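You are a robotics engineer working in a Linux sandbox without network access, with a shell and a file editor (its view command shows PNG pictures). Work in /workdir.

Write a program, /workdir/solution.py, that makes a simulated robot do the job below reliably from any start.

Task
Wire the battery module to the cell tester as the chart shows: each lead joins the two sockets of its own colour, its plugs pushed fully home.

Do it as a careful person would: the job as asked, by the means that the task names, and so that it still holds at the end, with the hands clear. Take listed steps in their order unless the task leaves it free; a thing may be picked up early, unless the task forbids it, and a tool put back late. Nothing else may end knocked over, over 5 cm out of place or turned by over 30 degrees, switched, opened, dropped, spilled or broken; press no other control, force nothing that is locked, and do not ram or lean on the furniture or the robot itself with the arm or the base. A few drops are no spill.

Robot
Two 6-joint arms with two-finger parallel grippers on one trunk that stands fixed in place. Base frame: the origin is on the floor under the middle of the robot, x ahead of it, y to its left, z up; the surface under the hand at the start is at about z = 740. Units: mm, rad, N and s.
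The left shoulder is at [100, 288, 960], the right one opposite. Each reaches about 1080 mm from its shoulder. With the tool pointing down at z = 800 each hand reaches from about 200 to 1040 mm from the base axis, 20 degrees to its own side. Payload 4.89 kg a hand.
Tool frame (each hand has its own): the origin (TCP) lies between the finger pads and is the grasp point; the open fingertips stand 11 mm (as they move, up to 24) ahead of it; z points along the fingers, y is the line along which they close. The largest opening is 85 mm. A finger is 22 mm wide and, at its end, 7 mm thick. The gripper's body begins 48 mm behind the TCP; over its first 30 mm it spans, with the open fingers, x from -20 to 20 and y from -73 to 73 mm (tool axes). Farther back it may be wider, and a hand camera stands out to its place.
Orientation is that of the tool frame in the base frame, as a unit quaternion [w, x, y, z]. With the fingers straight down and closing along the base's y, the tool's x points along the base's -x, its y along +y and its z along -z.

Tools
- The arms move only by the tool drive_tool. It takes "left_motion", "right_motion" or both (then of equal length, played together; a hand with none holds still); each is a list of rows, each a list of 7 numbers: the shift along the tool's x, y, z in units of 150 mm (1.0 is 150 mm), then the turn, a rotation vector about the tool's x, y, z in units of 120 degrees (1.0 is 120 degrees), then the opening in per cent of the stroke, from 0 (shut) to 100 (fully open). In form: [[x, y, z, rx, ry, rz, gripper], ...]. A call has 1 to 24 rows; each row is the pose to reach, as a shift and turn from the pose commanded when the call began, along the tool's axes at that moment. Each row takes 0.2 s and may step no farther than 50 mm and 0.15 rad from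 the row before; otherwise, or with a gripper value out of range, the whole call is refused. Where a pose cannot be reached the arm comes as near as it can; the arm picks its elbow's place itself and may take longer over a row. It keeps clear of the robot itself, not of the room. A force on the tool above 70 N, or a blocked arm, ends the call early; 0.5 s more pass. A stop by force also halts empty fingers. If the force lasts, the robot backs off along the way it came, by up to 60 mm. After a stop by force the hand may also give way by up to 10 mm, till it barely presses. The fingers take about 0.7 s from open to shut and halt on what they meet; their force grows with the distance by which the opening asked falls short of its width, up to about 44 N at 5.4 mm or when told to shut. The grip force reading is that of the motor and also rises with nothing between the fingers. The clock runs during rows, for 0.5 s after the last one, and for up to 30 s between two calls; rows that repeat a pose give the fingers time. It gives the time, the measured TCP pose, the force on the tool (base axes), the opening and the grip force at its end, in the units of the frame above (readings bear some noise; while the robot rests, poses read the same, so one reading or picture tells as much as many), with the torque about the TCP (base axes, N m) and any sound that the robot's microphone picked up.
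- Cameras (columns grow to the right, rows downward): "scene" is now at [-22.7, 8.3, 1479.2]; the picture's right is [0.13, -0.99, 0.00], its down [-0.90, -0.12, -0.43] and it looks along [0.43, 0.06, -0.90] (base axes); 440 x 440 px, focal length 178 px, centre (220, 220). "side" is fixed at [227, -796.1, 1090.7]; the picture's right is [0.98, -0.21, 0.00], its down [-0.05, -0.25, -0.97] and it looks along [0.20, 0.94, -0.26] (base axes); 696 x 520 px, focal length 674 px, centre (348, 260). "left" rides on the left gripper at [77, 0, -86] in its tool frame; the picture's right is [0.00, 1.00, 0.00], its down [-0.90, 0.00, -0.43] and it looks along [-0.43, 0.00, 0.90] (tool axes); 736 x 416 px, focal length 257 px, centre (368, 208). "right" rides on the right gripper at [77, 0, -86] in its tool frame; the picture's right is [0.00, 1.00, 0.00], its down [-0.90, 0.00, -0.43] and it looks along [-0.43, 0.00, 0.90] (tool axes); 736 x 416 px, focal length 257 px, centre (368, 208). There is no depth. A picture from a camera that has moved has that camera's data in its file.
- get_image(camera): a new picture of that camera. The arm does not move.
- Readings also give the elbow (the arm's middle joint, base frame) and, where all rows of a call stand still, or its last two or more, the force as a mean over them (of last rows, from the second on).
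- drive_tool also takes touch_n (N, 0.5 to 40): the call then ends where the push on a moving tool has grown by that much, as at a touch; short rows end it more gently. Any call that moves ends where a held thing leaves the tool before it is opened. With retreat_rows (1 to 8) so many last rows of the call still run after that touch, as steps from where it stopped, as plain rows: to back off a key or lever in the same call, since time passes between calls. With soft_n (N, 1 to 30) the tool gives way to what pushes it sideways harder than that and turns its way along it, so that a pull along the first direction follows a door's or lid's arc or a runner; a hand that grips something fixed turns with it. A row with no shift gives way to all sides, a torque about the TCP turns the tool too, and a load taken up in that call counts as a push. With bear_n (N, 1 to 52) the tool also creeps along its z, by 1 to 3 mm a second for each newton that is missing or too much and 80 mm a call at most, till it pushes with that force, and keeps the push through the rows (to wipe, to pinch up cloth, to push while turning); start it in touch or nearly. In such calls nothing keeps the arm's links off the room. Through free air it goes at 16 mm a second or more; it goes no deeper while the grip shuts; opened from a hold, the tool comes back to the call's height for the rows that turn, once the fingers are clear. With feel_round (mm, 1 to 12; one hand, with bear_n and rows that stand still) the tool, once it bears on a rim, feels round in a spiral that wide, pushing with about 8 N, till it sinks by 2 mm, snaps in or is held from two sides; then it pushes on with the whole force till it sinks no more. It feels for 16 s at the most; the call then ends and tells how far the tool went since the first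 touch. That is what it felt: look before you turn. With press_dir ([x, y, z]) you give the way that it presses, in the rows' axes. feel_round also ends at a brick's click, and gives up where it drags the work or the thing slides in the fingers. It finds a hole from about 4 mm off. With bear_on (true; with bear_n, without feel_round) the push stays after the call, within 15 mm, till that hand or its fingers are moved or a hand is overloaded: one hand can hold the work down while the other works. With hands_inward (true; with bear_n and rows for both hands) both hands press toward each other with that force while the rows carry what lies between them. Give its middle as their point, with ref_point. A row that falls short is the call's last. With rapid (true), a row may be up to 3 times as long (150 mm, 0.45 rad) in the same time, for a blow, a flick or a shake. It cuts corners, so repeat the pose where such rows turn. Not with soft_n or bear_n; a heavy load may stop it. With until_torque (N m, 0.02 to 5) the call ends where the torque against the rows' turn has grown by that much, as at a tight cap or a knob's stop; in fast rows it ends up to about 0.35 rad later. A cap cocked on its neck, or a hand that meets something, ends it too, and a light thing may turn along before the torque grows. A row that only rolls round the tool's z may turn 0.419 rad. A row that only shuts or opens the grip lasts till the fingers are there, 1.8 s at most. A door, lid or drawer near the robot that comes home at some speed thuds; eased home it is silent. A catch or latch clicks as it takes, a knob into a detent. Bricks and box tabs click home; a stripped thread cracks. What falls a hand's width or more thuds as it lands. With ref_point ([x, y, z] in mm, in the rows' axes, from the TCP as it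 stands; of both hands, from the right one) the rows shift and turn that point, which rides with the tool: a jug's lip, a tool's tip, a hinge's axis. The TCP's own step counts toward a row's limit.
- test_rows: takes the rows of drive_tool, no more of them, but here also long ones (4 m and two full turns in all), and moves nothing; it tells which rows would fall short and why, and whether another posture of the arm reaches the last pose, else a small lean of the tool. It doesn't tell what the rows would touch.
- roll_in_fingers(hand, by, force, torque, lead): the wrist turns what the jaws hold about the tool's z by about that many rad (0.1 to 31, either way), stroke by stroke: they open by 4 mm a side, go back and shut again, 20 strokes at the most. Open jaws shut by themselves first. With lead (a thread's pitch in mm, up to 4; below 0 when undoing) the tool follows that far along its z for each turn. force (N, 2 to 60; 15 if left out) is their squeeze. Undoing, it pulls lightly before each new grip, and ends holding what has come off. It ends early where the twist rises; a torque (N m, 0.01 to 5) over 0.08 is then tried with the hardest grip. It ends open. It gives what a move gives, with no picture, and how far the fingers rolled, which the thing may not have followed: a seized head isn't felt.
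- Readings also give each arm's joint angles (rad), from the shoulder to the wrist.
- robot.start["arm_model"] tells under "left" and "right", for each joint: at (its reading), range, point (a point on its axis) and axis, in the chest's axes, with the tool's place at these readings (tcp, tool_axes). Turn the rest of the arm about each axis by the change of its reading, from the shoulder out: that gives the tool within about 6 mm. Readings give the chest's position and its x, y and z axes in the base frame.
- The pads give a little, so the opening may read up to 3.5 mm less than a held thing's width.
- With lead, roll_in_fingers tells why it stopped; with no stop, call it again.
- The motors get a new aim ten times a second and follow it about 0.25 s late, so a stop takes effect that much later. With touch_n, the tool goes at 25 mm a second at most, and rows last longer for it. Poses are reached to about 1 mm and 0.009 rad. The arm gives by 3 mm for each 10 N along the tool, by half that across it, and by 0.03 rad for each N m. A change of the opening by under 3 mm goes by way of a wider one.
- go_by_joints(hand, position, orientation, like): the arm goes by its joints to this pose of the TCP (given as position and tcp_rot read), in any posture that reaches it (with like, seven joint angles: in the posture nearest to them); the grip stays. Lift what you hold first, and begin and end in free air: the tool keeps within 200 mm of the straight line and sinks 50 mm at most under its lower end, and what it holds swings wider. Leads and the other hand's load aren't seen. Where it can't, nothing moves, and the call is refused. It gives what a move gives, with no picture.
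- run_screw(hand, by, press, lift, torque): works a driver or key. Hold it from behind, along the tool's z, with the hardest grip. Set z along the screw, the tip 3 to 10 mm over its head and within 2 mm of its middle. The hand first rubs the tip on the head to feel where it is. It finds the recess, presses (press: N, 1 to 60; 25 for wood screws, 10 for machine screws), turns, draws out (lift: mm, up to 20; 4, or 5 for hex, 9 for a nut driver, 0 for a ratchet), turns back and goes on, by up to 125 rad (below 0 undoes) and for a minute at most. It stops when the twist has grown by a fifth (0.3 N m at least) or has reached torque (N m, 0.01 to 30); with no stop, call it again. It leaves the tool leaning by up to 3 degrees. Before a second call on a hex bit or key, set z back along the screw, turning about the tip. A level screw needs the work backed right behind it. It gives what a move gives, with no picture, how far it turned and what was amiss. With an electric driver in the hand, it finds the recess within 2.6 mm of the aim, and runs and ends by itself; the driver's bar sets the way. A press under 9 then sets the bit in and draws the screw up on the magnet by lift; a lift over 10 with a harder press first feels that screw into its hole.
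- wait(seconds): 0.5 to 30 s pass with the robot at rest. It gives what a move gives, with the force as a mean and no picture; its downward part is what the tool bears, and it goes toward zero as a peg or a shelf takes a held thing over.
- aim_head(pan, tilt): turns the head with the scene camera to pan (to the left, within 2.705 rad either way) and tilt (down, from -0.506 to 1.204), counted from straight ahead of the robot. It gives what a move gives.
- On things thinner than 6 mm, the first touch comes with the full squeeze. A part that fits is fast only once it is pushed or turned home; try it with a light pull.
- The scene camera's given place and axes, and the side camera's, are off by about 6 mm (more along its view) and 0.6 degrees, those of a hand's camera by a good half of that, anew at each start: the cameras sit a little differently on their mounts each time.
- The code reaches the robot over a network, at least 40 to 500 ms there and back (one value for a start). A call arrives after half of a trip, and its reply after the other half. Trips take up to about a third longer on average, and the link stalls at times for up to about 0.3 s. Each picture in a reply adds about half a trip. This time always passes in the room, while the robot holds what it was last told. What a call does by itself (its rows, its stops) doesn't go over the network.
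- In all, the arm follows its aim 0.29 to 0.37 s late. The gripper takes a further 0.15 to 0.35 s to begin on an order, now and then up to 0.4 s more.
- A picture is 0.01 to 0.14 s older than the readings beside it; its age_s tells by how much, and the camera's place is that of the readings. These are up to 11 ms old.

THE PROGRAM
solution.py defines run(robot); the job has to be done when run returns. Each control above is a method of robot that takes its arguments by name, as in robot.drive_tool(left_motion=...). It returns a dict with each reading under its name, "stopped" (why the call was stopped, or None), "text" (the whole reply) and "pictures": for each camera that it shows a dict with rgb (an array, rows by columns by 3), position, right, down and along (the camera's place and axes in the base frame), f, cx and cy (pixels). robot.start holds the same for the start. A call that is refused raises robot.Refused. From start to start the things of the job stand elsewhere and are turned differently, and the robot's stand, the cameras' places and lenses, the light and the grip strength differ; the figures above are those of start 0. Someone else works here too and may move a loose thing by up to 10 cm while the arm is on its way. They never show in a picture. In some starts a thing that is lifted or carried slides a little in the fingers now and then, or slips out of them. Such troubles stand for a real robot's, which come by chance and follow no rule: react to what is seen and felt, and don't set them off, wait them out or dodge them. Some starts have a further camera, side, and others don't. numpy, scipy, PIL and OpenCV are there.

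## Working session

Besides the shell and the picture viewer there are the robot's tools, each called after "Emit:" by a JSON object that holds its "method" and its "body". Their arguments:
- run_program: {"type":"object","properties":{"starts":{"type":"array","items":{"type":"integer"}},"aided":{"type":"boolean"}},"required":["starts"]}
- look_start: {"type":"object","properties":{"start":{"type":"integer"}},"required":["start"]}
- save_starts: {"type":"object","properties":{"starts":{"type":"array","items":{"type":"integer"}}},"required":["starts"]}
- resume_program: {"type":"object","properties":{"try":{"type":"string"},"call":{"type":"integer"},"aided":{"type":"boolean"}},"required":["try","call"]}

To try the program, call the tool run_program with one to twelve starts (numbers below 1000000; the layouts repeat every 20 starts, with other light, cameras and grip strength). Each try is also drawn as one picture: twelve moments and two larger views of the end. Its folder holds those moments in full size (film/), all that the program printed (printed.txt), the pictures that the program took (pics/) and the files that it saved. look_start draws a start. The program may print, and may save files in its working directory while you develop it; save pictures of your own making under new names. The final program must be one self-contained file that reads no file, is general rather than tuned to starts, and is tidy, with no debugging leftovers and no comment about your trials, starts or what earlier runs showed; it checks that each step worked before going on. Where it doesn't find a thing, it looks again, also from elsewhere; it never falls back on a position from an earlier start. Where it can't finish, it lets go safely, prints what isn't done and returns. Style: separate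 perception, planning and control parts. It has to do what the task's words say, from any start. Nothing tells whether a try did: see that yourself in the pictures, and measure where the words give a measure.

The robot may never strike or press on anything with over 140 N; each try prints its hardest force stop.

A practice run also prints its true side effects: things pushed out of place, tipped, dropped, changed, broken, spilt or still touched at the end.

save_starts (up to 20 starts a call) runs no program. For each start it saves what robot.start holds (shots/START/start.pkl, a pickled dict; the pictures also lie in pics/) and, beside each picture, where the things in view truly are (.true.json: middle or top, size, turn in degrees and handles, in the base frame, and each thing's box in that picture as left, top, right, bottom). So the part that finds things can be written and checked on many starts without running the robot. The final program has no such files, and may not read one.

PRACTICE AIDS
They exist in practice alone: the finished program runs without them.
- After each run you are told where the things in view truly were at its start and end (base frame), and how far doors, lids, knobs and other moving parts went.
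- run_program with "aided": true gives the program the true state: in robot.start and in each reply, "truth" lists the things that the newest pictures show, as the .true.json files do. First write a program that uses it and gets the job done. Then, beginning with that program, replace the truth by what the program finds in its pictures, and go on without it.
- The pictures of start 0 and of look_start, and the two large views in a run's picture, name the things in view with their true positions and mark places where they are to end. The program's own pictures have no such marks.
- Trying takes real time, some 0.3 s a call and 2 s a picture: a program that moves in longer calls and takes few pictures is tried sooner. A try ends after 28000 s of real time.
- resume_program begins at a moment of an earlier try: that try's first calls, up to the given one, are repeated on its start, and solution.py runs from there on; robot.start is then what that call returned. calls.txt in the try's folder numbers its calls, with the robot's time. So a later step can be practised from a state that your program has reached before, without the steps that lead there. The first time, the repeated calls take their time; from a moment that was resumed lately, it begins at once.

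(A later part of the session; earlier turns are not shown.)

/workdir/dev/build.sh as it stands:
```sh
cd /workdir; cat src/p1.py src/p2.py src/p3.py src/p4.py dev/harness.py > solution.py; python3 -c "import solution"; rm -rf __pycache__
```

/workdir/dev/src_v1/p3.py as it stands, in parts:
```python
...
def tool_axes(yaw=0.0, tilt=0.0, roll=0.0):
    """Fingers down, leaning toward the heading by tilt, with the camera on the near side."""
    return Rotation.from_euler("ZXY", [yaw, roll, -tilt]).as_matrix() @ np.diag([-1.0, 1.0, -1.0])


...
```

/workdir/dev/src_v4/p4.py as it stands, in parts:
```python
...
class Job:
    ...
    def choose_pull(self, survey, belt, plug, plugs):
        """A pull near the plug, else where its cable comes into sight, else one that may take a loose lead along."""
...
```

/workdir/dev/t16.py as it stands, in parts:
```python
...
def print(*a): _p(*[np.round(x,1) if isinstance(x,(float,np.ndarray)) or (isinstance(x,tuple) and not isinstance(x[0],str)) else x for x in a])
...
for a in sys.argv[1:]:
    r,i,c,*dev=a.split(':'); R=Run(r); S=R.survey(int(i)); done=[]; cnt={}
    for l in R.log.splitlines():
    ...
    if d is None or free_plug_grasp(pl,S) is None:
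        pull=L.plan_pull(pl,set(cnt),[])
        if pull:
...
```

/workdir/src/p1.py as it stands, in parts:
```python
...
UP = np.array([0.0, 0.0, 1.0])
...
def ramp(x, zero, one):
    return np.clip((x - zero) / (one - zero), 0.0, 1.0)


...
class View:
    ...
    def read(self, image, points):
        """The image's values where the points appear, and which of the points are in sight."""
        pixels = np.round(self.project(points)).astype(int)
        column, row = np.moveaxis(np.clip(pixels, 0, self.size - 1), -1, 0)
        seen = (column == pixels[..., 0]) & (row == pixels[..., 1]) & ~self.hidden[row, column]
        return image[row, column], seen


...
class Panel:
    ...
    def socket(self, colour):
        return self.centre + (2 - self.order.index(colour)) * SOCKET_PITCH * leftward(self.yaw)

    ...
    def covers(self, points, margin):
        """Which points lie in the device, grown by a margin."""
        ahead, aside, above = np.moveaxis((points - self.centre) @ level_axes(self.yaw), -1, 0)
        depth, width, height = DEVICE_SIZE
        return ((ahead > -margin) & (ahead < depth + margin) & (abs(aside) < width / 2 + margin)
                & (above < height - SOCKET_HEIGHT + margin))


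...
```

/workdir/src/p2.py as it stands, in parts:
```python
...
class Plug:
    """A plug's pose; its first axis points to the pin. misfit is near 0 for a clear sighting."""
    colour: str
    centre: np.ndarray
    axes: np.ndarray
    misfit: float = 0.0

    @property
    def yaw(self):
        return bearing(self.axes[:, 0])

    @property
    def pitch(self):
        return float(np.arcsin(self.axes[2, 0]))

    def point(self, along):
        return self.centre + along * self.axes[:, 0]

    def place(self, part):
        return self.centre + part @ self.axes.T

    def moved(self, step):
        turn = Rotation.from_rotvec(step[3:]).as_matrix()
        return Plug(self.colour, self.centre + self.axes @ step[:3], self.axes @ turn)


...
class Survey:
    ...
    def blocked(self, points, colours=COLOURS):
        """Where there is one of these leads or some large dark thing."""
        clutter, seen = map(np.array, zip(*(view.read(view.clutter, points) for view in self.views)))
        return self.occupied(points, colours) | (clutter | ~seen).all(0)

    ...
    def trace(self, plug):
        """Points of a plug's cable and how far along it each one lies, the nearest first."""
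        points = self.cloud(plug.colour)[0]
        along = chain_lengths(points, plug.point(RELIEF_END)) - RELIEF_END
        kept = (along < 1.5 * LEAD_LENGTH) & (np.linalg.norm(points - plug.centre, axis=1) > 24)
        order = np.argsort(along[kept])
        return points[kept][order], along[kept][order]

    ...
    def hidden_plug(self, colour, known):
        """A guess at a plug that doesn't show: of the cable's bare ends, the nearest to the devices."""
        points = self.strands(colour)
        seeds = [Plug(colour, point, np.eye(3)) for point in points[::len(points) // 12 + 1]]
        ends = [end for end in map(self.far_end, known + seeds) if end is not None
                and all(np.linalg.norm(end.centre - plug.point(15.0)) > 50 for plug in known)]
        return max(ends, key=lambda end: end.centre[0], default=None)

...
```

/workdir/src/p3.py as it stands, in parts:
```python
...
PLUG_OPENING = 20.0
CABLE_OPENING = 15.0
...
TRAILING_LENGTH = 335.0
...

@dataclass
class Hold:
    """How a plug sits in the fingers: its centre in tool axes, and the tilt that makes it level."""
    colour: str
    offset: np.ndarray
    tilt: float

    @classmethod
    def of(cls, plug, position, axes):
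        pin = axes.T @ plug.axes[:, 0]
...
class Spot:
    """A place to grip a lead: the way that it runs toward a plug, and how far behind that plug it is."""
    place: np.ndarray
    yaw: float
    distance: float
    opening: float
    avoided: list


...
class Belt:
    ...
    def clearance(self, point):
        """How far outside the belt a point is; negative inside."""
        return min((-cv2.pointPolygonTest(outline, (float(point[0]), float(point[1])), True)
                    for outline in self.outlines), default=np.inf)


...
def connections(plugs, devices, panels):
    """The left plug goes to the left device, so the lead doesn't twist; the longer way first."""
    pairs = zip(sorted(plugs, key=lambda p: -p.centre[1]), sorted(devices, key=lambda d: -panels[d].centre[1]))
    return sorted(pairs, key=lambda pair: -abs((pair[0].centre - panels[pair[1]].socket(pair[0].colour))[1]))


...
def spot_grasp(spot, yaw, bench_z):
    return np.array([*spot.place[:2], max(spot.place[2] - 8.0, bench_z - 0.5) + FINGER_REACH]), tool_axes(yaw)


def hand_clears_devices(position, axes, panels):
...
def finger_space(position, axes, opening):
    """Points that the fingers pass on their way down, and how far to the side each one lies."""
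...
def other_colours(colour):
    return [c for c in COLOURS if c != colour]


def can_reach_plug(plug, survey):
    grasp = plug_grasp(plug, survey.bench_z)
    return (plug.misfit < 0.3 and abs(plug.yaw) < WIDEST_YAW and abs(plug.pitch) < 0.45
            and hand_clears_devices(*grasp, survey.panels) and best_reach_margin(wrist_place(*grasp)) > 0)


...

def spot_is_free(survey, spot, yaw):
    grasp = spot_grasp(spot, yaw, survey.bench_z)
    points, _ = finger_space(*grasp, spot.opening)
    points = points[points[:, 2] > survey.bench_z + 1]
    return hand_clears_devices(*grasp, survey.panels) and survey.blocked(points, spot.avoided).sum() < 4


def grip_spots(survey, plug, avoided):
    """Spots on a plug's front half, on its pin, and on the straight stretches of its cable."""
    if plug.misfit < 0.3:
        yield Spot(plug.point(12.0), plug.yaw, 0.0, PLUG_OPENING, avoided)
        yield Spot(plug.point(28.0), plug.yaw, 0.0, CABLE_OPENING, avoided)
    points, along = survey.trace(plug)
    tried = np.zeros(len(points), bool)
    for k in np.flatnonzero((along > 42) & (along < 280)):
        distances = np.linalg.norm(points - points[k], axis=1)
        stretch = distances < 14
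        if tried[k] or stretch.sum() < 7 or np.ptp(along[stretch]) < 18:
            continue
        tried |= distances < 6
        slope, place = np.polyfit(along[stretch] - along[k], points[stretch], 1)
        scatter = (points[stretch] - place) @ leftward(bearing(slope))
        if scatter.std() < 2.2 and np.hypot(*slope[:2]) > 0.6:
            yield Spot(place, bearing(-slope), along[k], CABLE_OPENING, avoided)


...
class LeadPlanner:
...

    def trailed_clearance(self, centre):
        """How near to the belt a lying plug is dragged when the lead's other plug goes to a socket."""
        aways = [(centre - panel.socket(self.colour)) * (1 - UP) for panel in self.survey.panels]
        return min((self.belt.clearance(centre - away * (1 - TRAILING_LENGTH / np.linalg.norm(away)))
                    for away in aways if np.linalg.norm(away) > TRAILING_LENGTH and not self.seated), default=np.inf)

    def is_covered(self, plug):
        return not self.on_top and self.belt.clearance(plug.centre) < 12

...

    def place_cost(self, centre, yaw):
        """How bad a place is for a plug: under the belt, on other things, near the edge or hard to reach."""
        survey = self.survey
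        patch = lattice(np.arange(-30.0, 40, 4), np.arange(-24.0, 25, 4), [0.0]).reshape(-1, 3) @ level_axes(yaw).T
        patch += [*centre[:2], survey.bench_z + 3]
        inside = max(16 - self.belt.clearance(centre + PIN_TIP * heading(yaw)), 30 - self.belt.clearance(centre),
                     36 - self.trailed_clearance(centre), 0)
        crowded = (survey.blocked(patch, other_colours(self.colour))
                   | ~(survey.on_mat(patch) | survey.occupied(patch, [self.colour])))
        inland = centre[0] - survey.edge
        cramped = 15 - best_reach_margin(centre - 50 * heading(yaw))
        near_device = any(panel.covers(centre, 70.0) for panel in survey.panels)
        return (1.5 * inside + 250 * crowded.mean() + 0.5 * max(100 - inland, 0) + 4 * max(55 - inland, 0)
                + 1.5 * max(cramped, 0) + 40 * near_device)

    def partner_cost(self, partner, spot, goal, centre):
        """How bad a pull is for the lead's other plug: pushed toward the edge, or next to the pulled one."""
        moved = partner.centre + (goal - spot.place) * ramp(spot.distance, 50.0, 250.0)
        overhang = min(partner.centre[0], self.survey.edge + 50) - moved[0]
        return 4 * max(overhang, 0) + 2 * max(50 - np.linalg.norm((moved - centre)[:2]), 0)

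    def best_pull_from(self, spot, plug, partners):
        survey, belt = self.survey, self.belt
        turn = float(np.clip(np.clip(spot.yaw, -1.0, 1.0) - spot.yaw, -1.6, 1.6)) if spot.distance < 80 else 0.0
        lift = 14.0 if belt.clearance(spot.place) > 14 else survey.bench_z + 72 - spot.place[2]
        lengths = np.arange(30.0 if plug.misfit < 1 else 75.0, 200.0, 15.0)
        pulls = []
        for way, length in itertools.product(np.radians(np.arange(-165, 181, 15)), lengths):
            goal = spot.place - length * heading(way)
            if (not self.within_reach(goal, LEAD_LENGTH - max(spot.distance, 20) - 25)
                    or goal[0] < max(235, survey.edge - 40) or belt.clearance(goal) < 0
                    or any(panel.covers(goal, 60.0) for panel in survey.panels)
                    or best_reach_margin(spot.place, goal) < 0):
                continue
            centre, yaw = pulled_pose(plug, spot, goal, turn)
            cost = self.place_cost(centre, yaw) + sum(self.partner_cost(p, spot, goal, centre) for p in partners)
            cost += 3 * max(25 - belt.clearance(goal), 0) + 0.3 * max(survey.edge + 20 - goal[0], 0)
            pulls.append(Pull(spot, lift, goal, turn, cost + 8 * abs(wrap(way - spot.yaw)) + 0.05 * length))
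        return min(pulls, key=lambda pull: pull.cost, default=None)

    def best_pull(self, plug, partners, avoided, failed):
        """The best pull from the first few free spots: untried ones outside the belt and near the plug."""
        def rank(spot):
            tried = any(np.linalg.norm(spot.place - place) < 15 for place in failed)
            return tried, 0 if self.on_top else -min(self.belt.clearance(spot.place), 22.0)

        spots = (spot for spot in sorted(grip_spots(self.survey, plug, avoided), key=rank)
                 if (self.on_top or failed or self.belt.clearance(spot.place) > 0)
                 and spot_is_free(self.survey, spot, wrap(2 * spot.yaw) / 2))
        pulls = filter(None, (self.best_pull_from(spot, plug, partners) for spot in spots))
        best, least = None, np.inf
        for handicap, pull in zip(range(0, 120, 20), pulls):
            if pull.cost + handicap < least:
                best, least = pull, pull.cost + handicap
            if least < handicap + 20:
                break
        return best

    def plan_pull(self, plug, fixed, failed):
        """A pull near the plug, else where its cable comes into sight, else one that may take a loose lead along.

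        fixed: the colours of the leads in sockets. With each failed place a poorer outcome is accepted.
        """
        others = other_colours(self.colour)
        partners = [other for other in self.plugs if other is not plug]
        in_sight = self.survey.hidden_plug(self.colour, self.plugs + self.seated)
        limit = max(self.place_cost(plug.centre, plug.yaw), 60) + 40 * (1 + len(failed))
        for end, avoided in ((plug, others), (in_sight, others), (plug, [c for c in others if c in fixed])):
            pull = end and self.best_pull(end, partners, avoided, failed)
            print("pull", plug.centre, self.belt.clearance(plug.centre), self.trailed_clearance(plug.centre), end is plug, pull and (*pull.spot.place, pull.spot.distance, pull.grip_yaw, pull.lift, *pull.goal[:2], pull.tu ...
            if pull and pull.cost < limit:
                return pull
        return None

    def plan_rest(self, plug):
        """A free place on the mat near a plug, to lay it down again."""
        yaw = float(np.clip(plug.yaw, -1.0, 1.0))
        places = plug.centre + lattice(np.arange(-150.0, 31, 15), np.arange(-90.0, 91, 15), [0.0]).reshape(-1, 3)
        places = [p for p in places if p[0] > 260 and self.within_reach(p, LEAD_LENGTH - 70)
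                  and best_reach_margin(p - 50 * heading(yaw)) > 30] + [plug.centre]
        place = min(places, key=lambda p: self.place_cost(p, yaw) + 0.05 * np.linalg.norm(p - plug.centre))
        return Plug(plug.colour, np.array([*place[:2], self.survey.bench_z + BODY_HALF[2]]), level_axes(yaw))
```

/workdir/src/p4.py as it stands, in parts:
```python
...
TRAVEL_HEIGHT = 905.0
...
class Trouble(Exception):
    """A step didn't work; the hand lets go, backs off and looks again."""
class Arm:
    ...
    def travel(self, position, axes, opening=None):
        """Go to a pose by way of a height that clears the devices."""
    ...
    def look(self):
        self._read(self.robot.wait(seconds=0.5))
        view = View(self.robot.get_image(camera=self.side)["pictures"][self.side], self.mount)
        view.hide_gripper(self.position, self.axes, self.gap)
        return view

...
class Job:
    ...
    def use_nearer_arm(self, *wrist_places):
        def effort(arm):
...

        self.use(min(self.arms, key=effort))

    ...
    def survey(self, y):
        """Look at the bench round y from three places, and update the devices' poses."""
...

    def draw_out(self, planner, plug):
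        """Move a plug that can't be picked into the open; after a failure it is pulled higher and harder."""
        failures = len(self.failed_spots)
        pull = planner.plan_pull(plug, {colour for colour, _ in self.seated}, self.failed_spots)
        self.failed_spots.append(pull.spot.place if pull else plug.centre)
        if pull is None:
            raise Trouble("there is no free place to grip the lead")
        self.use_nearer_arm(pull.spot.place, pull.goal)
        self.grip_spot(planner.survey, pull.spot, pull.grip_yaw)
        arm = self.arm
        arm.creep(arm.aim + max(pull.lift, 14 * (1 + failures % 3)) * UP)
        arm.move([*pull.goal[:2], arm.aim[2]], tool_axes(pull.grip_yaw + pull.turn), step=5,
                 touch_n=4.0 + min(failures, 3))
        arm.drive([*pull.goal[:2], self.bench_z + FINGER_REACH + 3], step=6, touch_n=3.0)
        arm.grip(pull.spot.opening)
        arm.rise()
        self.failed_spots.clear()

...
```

View /workdir/dev/a.png

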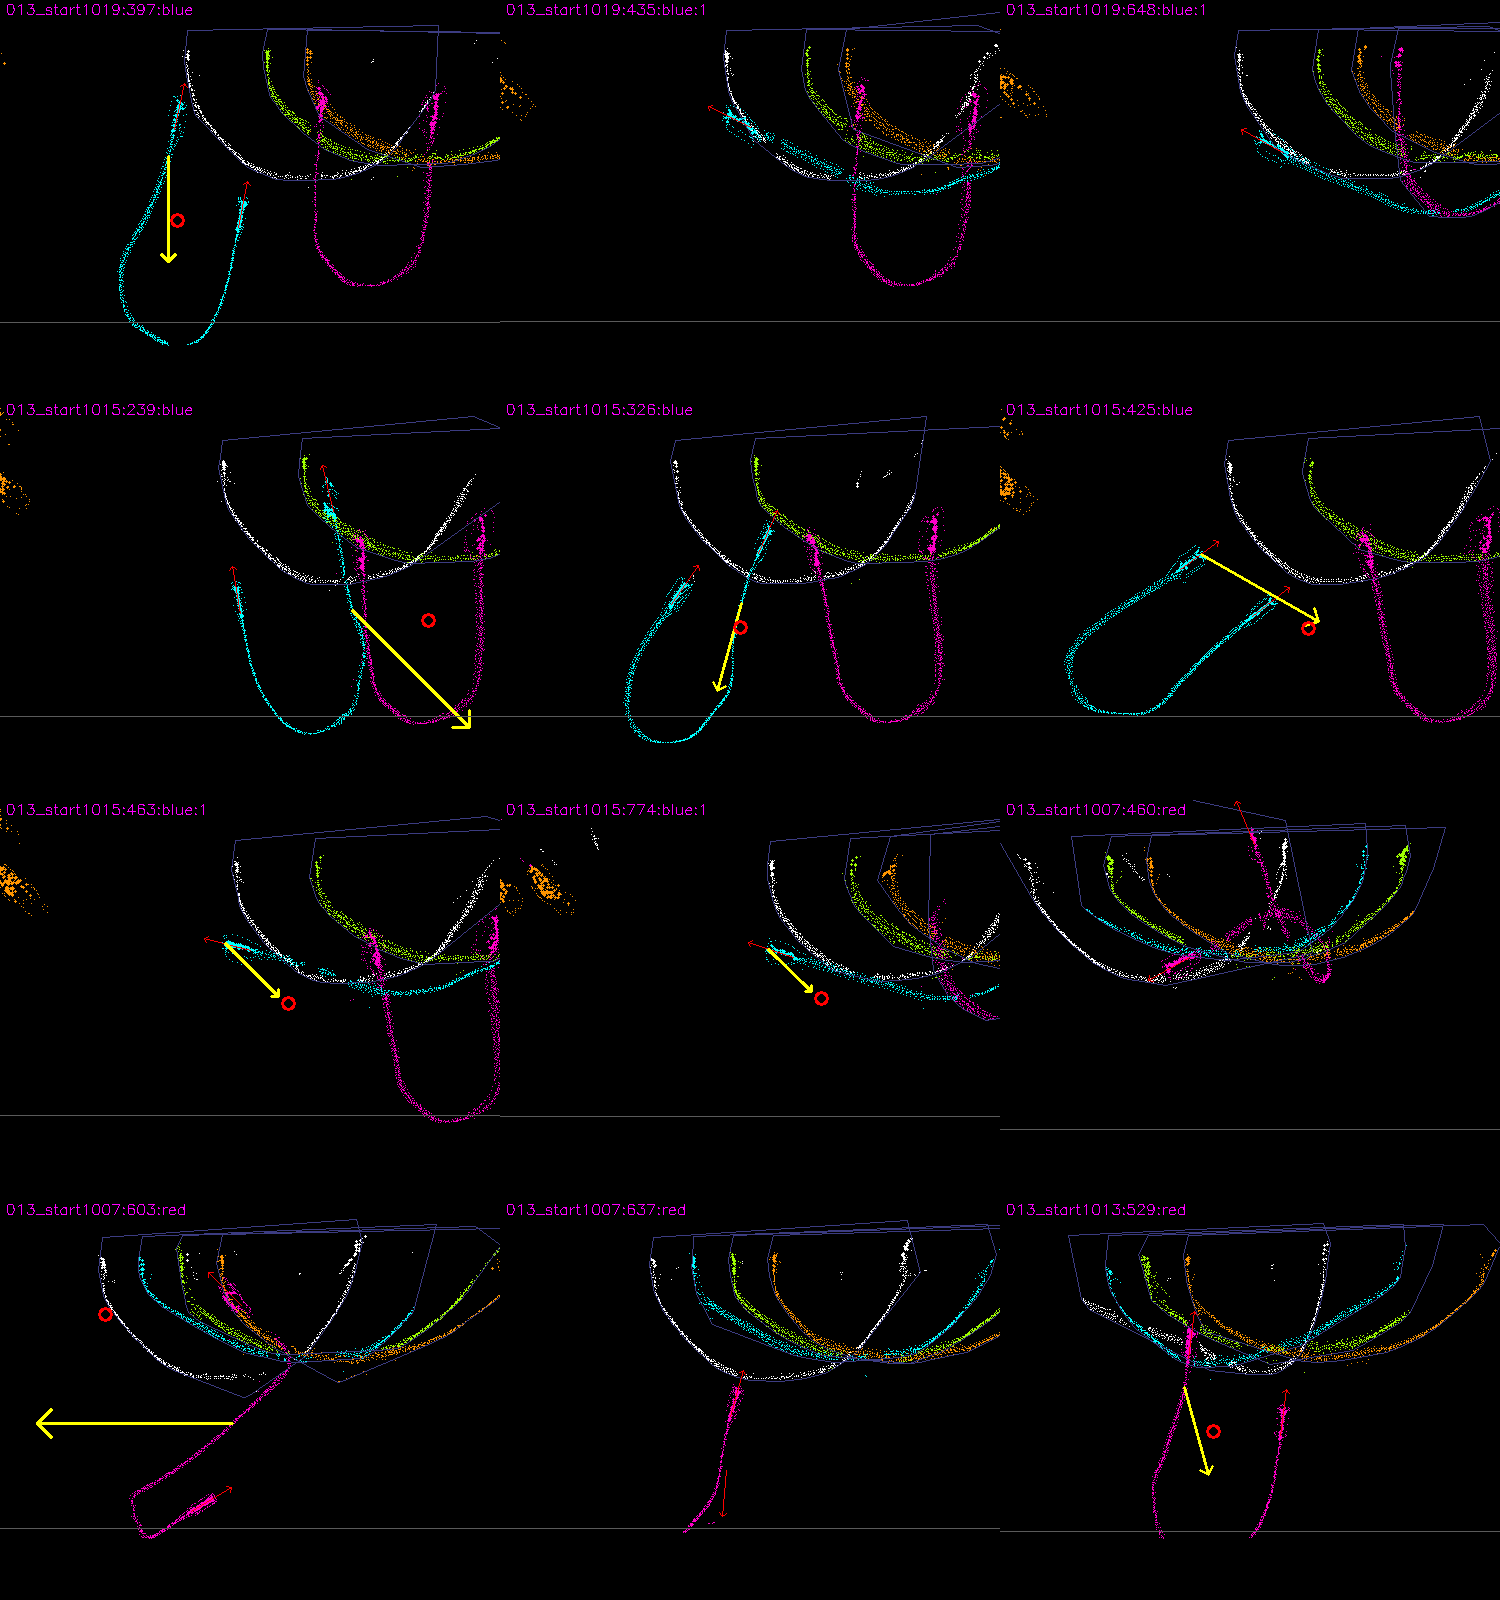

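```bash
cd /workdir; python3 - <<'E'
p=open('src/p3.py').read()
def sub(a,b,new):
    global p
    i=p.index(a); j=p.index(b,i) if b else len(p)
    p=p[:i]+new+p[j:]
sub('    def is_covered','    def place_cost','''    def can_pick(self, plug):
        return (self.on_top or self.belt.clearance(plug.centre) > 12) and can_reach_plug(plug, self.survey)

    def may_fall(self, plug):
        """Whether a plug is over the bench's edge, or doesn't show though no cables hide it."""
        return plug.centre[0] < self.survey.edge or (plug.is_guess and self.belt.clearance(plug.centre) > 40)

    def next_step(self, devices):
        """A plug and the device that it goes to, or None for the device if it has to be drawn out first."""
        pairs = connections(self.plugs, devices, self.survey.panels)
        ready = [(plug, device) for plug, device in pairs if self.can_pick(plug)]
        if ready and any(map(self.may_fall, self.plugs)):
            return ready[0]
        for plug in sorted(self.plugs, key=lambda plug: not plug.is_guess):
            if not self.can_pick(plug):
                return plug, None
        for plug, _ in ready[1:]:
            if self.trailed_clearance(plug.centre) < 20:
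                return plug, None
        return ready[0]

''')
sub('    def partner_cost','    def best_pull_from','''    def partner_cost(self, plug, partner, spot, goal, centre):
        """How bad a pull is for the lead's other plug: it is pushed toward the edge, met or passed."""
        moved = partner.centre + (goal - spot.place) * ramp(spot.distance, 50.0, 250.0)
        overhang = min(partner.centre[0], self.survey.edge + 50) - moved[0]
        apart = (centre - moved)[1] * np.sign((plug.centre - partner.centre)[1])
        return 4 * max(overhang, 0) + 2 * max(50 - np.linalg.norm((moved - centre)[:2]), 0) + max(15 - apart, 0)

''')
p=p.replace("cost = self.place_cost(centre, yaw) + sum(self.partner_cost(p, spot, goal, centre) for p in partners)","cost = self.place_cost(centre, yaw) + sum(self.partner_cost(plug, p, spot, goal, centre) for p in partners)")
p=p.replace("lengths = np.arange(30.0 if plug.misfit < 1 else 75.0, 200.0, 15.0)","lengths = np.arange(75.0 if plug.is_guess else 30.0, 200.0, 15.0)")
sub('    def plan_pull','    def plan_rest','''    def plan_pull(self, plug, avoided, failed):
        """A pull near the plug, else where its cable comes into sight; after failures a poorer one will do."""
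        partners = [other for other in self.plugs if other is not plug]
        limit = max(self.place_cost(plug.centre, plug.yaw), 60) + 40 * (1 + len(failed))
        for end in (plug, self.survey.hidden_plug(self.colour, self.plugs + self.seated)):
            pull = end and self.best_pull(end, partners, avoided, failed)
            print("pull", plug.centre, self.belt.clearance(plug.centre), self.trailed_clearance(plug.centre), end is plug, pull and (*pull.spot.place, pull.spot.distance, pull.grip_yaw, pull.lift, *pull.goal[:2], pull.turn, pull.cost), limit, len(avoided))  # dev
            if pull and pull.cost < limit:
                return pull
        return None

''')
open('src/p3.py','w').write(p)
p=open('src/p2.py').read()
p=p.replace('''    def point(self, along):''','''    @property
    def is_guess(self):
        return self.misfit >= 1

    def point(self, along):''')
open('src/p2.py','w').write(p)
p=open('src/p4.py').read()
sub('    def draw_out','        self.use_nearer_arm(pull.spot','''    def choose_pull(self, planner, plug):
        """Plan a pull; if there is none, look from straight above, and then allow for taking a loose lead along."""
        others = other_colours(plug.colour)
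        pull = planner.plan_pull(plug, others, self.failed_spots)
        if pull is None:
            self.arm.travel([max(plug.centre[0], 330) + 70, plug.centre[1], TRAVEL_HEIGHT], tool_axes(), 85.0)
            planner.survey.views.append(self.arm.look())
            pull = (planner.plan_pull(plug, others, self.failed_spots)
                    or planner.plan_pull(plug, list(filter(self.seated_plugs, others)), self.failed_spots))
        self.failed_spots.append(pull.spot.place if pull else plug.centre)
        if pull is None:
            raise Trouble("there is no free place to grip the lead")
        return pull

    def draw_out(self, planner, plug):
        """Move a plug that can't be picked into the open; after a failure it is pulled higher and harder."""
        failures = len(self.failed_spots)
        pull = self.choose_pull(planner, plug)
''')
open('src/p4.py','w').write(p)
p=open('dev/t16.py').read()
p=p.replace("S=R.survey(int(i));","n4=i.endswith('+'); i=i.strip('+'); S=R.survey(int(i),3+n4);").replace("pull=L.plan_pull(pl,set(cnt),[])","pull=L.plan_pull(pl,other_colours(c),[]) or L.plan_pull(pl,[k for k in cnt if k!=c],[])")
open('dev/t16.py','w').write(p)
E
python3 dev/t16.py 013_start1019:439+:blue:1 013_start1019:652+:blue:1 013_start1015:239:blue 013_start1015:425:blue 013_start1007:603:red 013_start1007:637:red; grep -n " ends blue\| pick blue" runs/012_start75/out.txt runs/013_start1017/out.txt runs/009_start37/out.txt runs/009_start56/out.txt | cut -c1-120
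```

```text
013_start1019:439+:blue:1 device 0
  clutter 0.0 61 17
  clutter 3.5 61 16
pull [447.7 101.2 744.7] 5.9 inf True None 100 4
pull [447.7 101.2 744.7] 5.9 inf False None 100 4
pull [447.7 101.2 744.7] 5.9 inf True None 100 3
pull [447.7 101.2 744.7] 5.9 inf False None 100 3
   t 1.9
013_start1019:652+:blue:1 device 0
  clutter 0.0 46 27
  clutter 3.5 46 23
pull [423.6  80.6 744.3] 7.6 inf True [397.4  30.  743.1  57.7   1.1  68.3 332.5  -7.5  -0.1   8.6] 100 4
   t 0.3
013_start1015:239:blue device None
pull [464.4 104.6 743.6] -67.3 inf True None 233.4 4
pull [464.4 104.6 743.6] -67.3 inf False None 233.4 4
pull [464.4 104.6 743.6] -67.3 inf True [351.8  82.1 741.2 115.7   0.3  14.  235.1 -34.6   0.   23.4] 233.4 2
   t 1.0
013_start1015:425:blue device None
pull [401.4 248.7 744.3] 62.4 6.6 True [408.5 239.  744.2   0.   -0.9  14.  564.4 329.    0.   31.5] 100 4
   t 0.6
013_start1007:603:red device None
pull [529.5  38.8 744.2] -67.2 inf True [401.7  37.6 786.7 192.   -0.8  14.  401.7 232.6   0.   71. ] 243.9 4
   t 0.9
013_start1007:637:red device 1
runs/012_start75/out.txt:40:[214] ends blue (466 216 745 .10 .06 .02) (465 103 743 .23 -.02 .08)
runs/012_start75/out.txt:43:[237] ends blue (391 218 744 .17 .03 .02) (465 103 744 .24 -.00 .08)
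runs/012_start75/out.txt:46:[261] ends blue (500 258 745 -.77 -.01 .03) (508 113 745 -.98 .05 .08)
runs/012_start75/out.txt:49:[285] ends blue (451 251 745 -.86 .03 .02) (493 264 746 -.94 -.01 .03)
runs/012_start75/out.txt:50:[289] pick blue (451 252) -.85 .01 free (.54 -.37 -.91) .03 .02 True
runs/012_start75/out.txt:57:[319] ends blue (474 202 746 1.0 .02 .04)
runs/012_start75/out.txt:62:[328] ends blue (475 202 744 1.0 -.02 .03)
runs/012_start75/out.txt:65:[352] ends blue (349 123 744 .43 -.03 .02)
runs/012_start75/out.txt:66:[356] pick blue (349 123) .44 .02 free (.62 .19 -1.1) -.01 .02 True
runs/013_start1017/out.txt:44:[226] ends blue (439 262 745 -.14 -.01 .02) (421 151 745 -.16 .00 .02)
runs/013_start1017/out.txt:47:[249] ends blue (348 169 744 -.15 -.01 .02) (439 262 745 -.14 .01 .02)
runs/013_start1017/out.txt:48:[253] pick blue (348 169) -.14 .02 free (.42 -.22 -.98) .02 .02 True
runs/013_start1017/out.txt:55:[282] ends blue (438 241 745 1.2 -.03 .03)
runs/013_start1017/out.txt:56:[286] pick blue (437 241) 1.2 .04 free (.21 .13 -.46) -.01 .04 True
runs/013_start1017/out.txt:61:[311] ends blue (415 176 746 1.3 -.09 .03)
runs/013_start1017/out.txt:62:[315] pick blue (414 177) 1.3 .02 free (.10 -.43 .69) -.06 .03 True
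runs/013_start1017/out.txt:67:[340] ends blue (356 62.0 745 .94 -.02 .02) (369 -113 746 -3.1 -.04 .24)
runs/013_start1017/out.txt:70:[344] pick blue (356 61.6) .95 .02 free (.44 .33 -.95) -.01 .02 True
runs/009_start37/out.txt:47:[216] ends blue (439 263 745 -.14 -.00 .02) (420 152 745 -.16 -.01 .02)
runs/009_start37/out.txt:50:[239] ends blue (349 172 744 -.16 -.02 .01) (438 263 744 -.15 .02 .02)
runs/009_start37/out.txt:51:[243] pick blue (348 172) -.15 .01 free (.70 -.14 -1.3) .01 .01 True
runs/009_start37/out.txt:58:[273] ends blue (438 244 744 1.2 -.03 .03)
runs/009_start37/out.txt:59:[277] pick blue (438 243) 1.2 .03 free (.28 .40 -.52) -.02 .03 True
runs/009_start37/out.txt:64:[302] ends blue (414 178 746 1.3 -.02 .03)
runs/009_start37/out.txt:65:[306] pick blue (414 178) 1.3 .01 free (.03 -.21 .43) -.05 .03 True
runs/009_start37/out.txt:70:[330] ends blue (377 148 744 1.0 -.03 .02)
runs/009_start37/out.txt:71:[334] pick blue (376 147) 1.0 .01 free (.37 .32 -.68) -.01 .02 True
runs/009_start56/out.txt:39:[224] ends blue (545 100 745 -.14 .05 .02) (577 208 745 -.22 .01 .03)
runs/009_start56/out.txt:42:[247] ends blue (454 144 744 -.16 -.01 .02) (577 208 745 -.22 .02 .02)
runs/009_start56/out.txt:45:[270] ends blue (456 142 744 -.31 .00 .02) (537 229 745 -.30 .02 .02)
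runs/009_start56/out.txt:46:[276] pick blue (455 143) -.33 .01 free (1.3 -.97 -2.5) .04 .03 True
runs/009_start56/out.txt:53:[307] ends blue (533 196 745 1.2 .02 .02)
runs/009_start56/out.txt:54:[311] pick blue (533 197) 1.2 .02 free (.15 .49 -1.1) .00 .02 True
runs/009_start56/out.txt:59:[336] ends blue (512 148 745 1.3 .06 .05)
runs/009_start56/out.txt:60:[340] pick blue (512 146) 1.3 .04 free (.27 .95 -.93) .01 .04 True
runs/009_start56/out.txt:65:[366] ends blue (472 5.1 745 1.2 -.02 .03)
runs/009_start56/out.txt:66:[370] pick blue (471 5.5) 1.2 .02 free (.21 .04 -.19) -.01 .03 True
runs/009_start56/out.txt:71:[395] ends blue (459 -69.6 744 .88 -.05 .02)
runs/009_start56/out.txt:72:[399] pick blue (459 -69.9) .90 .01 free (.34 .37 -1.3) -.00 .02 True
```

View /workdir/dev/a.png

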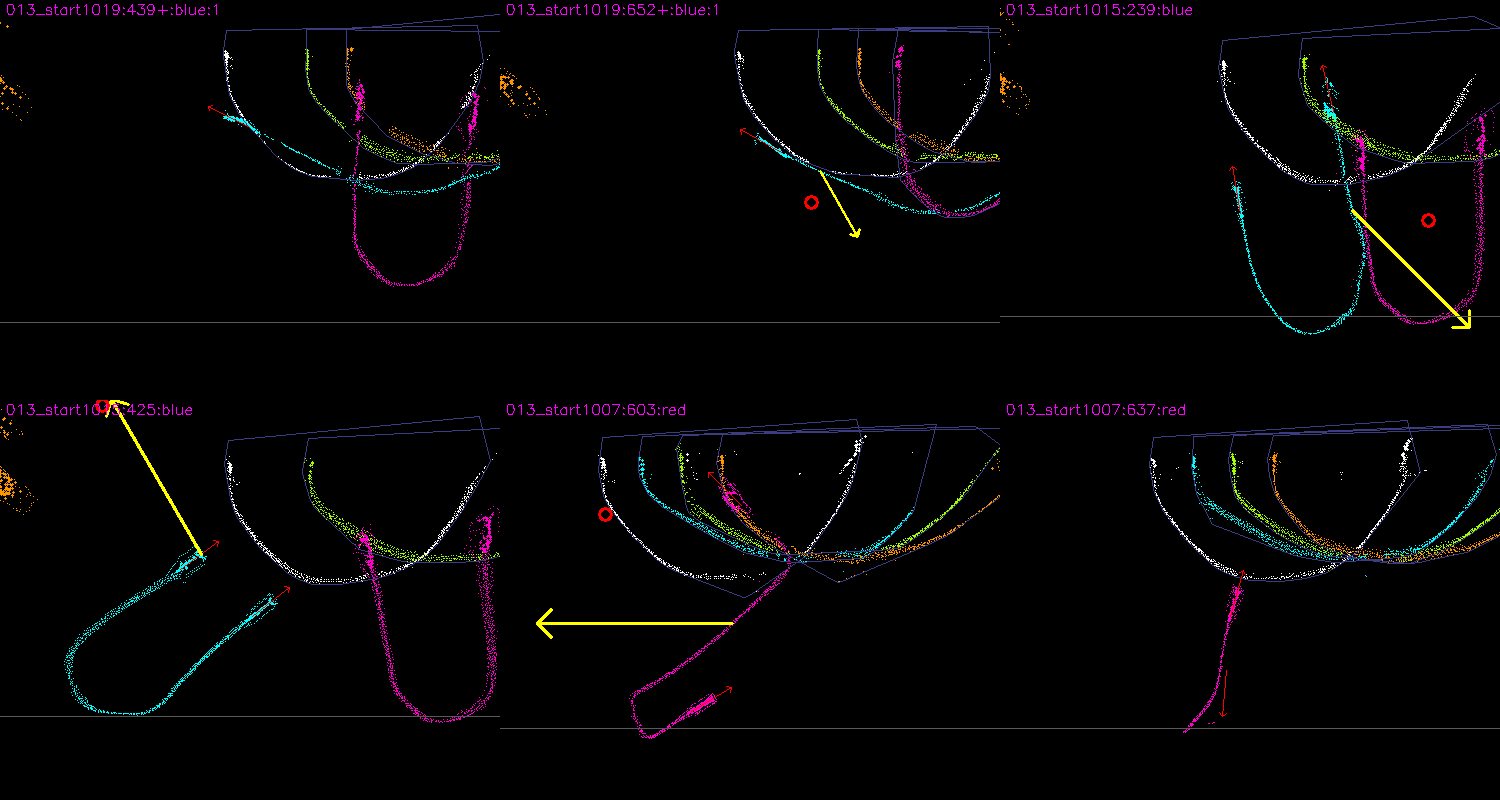

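```bash
cd /workdir; python3 - <<'E'
p=open('src/p3.py').read()
def sub(a,b,new):
    global p
    i=p.index(a); j=p.index(b,i) if b else len(p)
    p=p[:i]+new+p[j:]
p=p.replace('''@dataclass
class Spot:''','''@dataclass
class Care:
    """The leads that the fingers have to miss, and whether their backs may brush these aside."""
    avoided: list
    brushing: bool


@dataclass
class Spot:''').replace('''    opening: float
    avoided: list
''','''    opening: float
    care: Care
''')
sub('def spot_is_free','    points, along = survey.trace(plug)','''def spot_is_free(survey, spot, yaw):
    grasp = spot_grasp(spot, yaw, survey.bench_z)
    points, aside = finger_space(*grasp, spot.opening)
    points = points[(points[:, 2] > survey.bench_z + 1) & ((aside < spot.opening / 2 + 5) | (not spot.care.brushing))]
    return hand_clears_devices(*grasp, survey.panels) and survey.blocked(points, spot.care.avoided).sum() < 4


def grip_spots(survey, plug, care):
    """Spots on a plug's front half, on its pin, and on the straight stretches of its cable."""
    if plug.misfit < 0.3:
        for along, opening in ((12.0, PLUG_OPENING), (28.0, CABLE_OPENING), (35.0, CABLE_OPENING)):
            yield Spot(plug.point(along), plug.yaw, 0.0, opening, care)
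''')
p=p.replace("CABLE_OPENING, avoided)","CABLE_OPENING, care)").replace("plug, partners, avoided, failed","plug, partners, care, failed").replace("grip_spots(self.survey, plug, avoided)","grip_spots(self.survey, plug, care)").replace("def plan_pull(self, plug, avoided, failed)","def plan_pull(self, plug, care, failed)").replace("end, partners, avoided, failed","end, partners, care, failed").replace("limit, len(avoided))","limit, len(care.avoided), care.brushing)")
sub('    def trailed_clearance','    def can_pick','''    def trailed_clearance(self, centre):
        """How near to the belt a lying plug is dragged when the lead's other plug goes to a socket."""
        aways = [(centre - panel.socket(self.colour)) * (1 - UP) for panel in self.survey.panels]
        dragged = [centre - away * (1 - TRAILING_LENGTH / np.linalg.norm(away))
                   for away in aways if np.linalg.norm(away) > TRAILING_LENGTH and not self.seated]
        return max(min(map(self.belt.clearance, dragged), default=np.inf), self.belt.clearance(centre) - 40)

''')
p=p.replace('''        near_device = any(panel.covers(centre, 70.0) for panel in survey.panels)
''','''        behind = centre[0] + 70 - min(panel.centre[0] for panel in survey.panels)
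''').replace("+ 1.5 * max(cramped, 0) + 40 * near_device)","+ 1.5 * max(cramped, 0) + 2 * max(behind, 0))").replace("near the edge or hard to reach","near an edge or hard to reach")
open('src/p3.py','w').write(p)
p=open('src/p4.py').read()
sub('    def choose_pull','        self.failed_spots.append(pull','''    def choose_pull(self, planner, plug):
        """Plan a pull; if there is none, look from straight above and then take less care, step by step."""
        others = other_colours(plug.colour)
        cares = [Care(others, False), Care(others, True), Care(list(filter(self.seated_plugs, others)), True)]
        pull = planner.plan_pull(plug, cares[0], self.failed_spots)
        if pull is None:
            self.arm.travel([max(plug.centre[0], 330) + 70, plug.centre[1], TRAVEL_HEIGHT], tool_axes(), 85.0)
            planner.survey.views.append(self.arm.look())
            pull = next(filter(None, (planner.plan_pull(plug, care, self.failed_spots) for care in cares)), None)
''')
open('src/p4.py','w').write(p)
p=open('dev/t16.py').read()
p=p.replace("pull=L.plan_pull(pl,other_colours(c),[]) or L.plan_pull(pl,[k for k in cnt if k!=c],[])","pull=L.plan_pull(pl,Care(other_colours(c),False),[]) or L.plan_pull(pl,Care(other_colours(c),True),[]) or L.plan_pull(pl,Care([k for k in cnt if k!=c],True),[])")
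open('dev/t16.py','w').write(p)
E
python3 dev/t16.py 013_start1019:439+:blue:1 013_start1019:397:blue 013_start1015:239:blue 013_start1015:425:blue 012_start75:237:blue 012_start75:261:blue 012_start75:285:blue 013_start1017:249:blue 013_start1017:286+:blue:1 009_start56:247:blue 009_start56:270:blue 009_start56:311+:blue:1 | cut -c1-200
```

```text
013_start1019:439+:blue:1 device 0
  clutter 0.0 61 17
  clutter 3.5 61 16
pull [447.7 101.2 744.7] 5.9 inf True [463.6 132.3 744.    0.    1.1  14.  385.7  87.3  -0.1   9.1] 100 4 False
   t 0.2
013_start1019:397:blue device None
pull [453.4 121.9 744.5] 17.2 0.5 True [412.9 131.  743.5  42.3  -0.3  14.  307.9 131.    0.    7.4] 100 4 False
   t 0.4
013_start1015:239:blue device None
pull [464.4 104.6 743.6] -67.3 inf True None 213.5 4 False
pull [464.4 104.6 743.6] -67.3 inf False None 213.5 4 False
pull [464.4 104.6 743.6] -67.3 inf True None 213.5 4 True
pull [464.4 104.6 743.6] -67.3 inf False None 213.5 4 True
pull [464.4 104.6 743.6] -67.3 inf True [351.8  82.1 741.2 115.7   0.3  14.  235.1 -34.6   0.   23.4] 213.5 2 True
   t 1.3
013_start1015:425:blue device 1
012_start75:237:blue device None
pull [465.2 102.9 743.9] -66.9 inf True [286.   84.8 742.2 186.6  -0.5  14.  286.  249.8   0.   92.9] 216.7 4 False
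   t 0.9
012_start75:261:blue device None
pull [507.6 113.  744.9] -24.1 inf True [401.1 191.9 740.6 139.2  -0.3  14.  350.6 380.3   0.   23.8] 252.9 4 False
   t 0.4
012_start75:285:blue device None
pull [493.  264.1 745.6] 19.8 -20.2 True [459.  311.6 745.8  58.8  -1.   14.  363.5 407.    0.    8.7] 209.9 4 False
   t 0.4
013_start1017:249:blue device None
pull [438.9 261.7 745.1] 19.3 4.9 True [397.7 267.8 744.2  42.3  -0.2  14.  345.7 297.8   0.    6.9] 100 4 False
   t 0.2
013_start1017:286+:blue:1 device 0
  clutter 0.0 56 20
  clutter 3.5 56 16
pull [437.7 241.4 745.2] 5.3 inf True [378.2  93.  747.1 162.4   1.4  14.  378.2  48.    0.   78.2] 100 4 False
   t 0.5
009_start56:247:blue device None
pull [576.5 208.4 745.3] 6.7 inf True [535.9 218.1 742.8  42.6  -0.3  14.  430.9 218.1   0.    7.5] 100 4 False
   t 0.4
009_start56:270:blue device None
pull [537.  228.9 744.6] 43.6 16.5 True [548.5 225.4 744.8   0.   -0.3  14.  505.  237.1   0.    6.8] 100 4 False
   t 0.3
009_start56:311+:blue:1 device 0
  clutter 0.0 0 31
  clutter 3.5 0 29
pull [533.1 197.2 744.8] 21.0 inf True [537.5 208.4 744.8   0.    1.2  14.  484.5 155.3  -0.2   7.3] 100 4 False
   t 0.3
```

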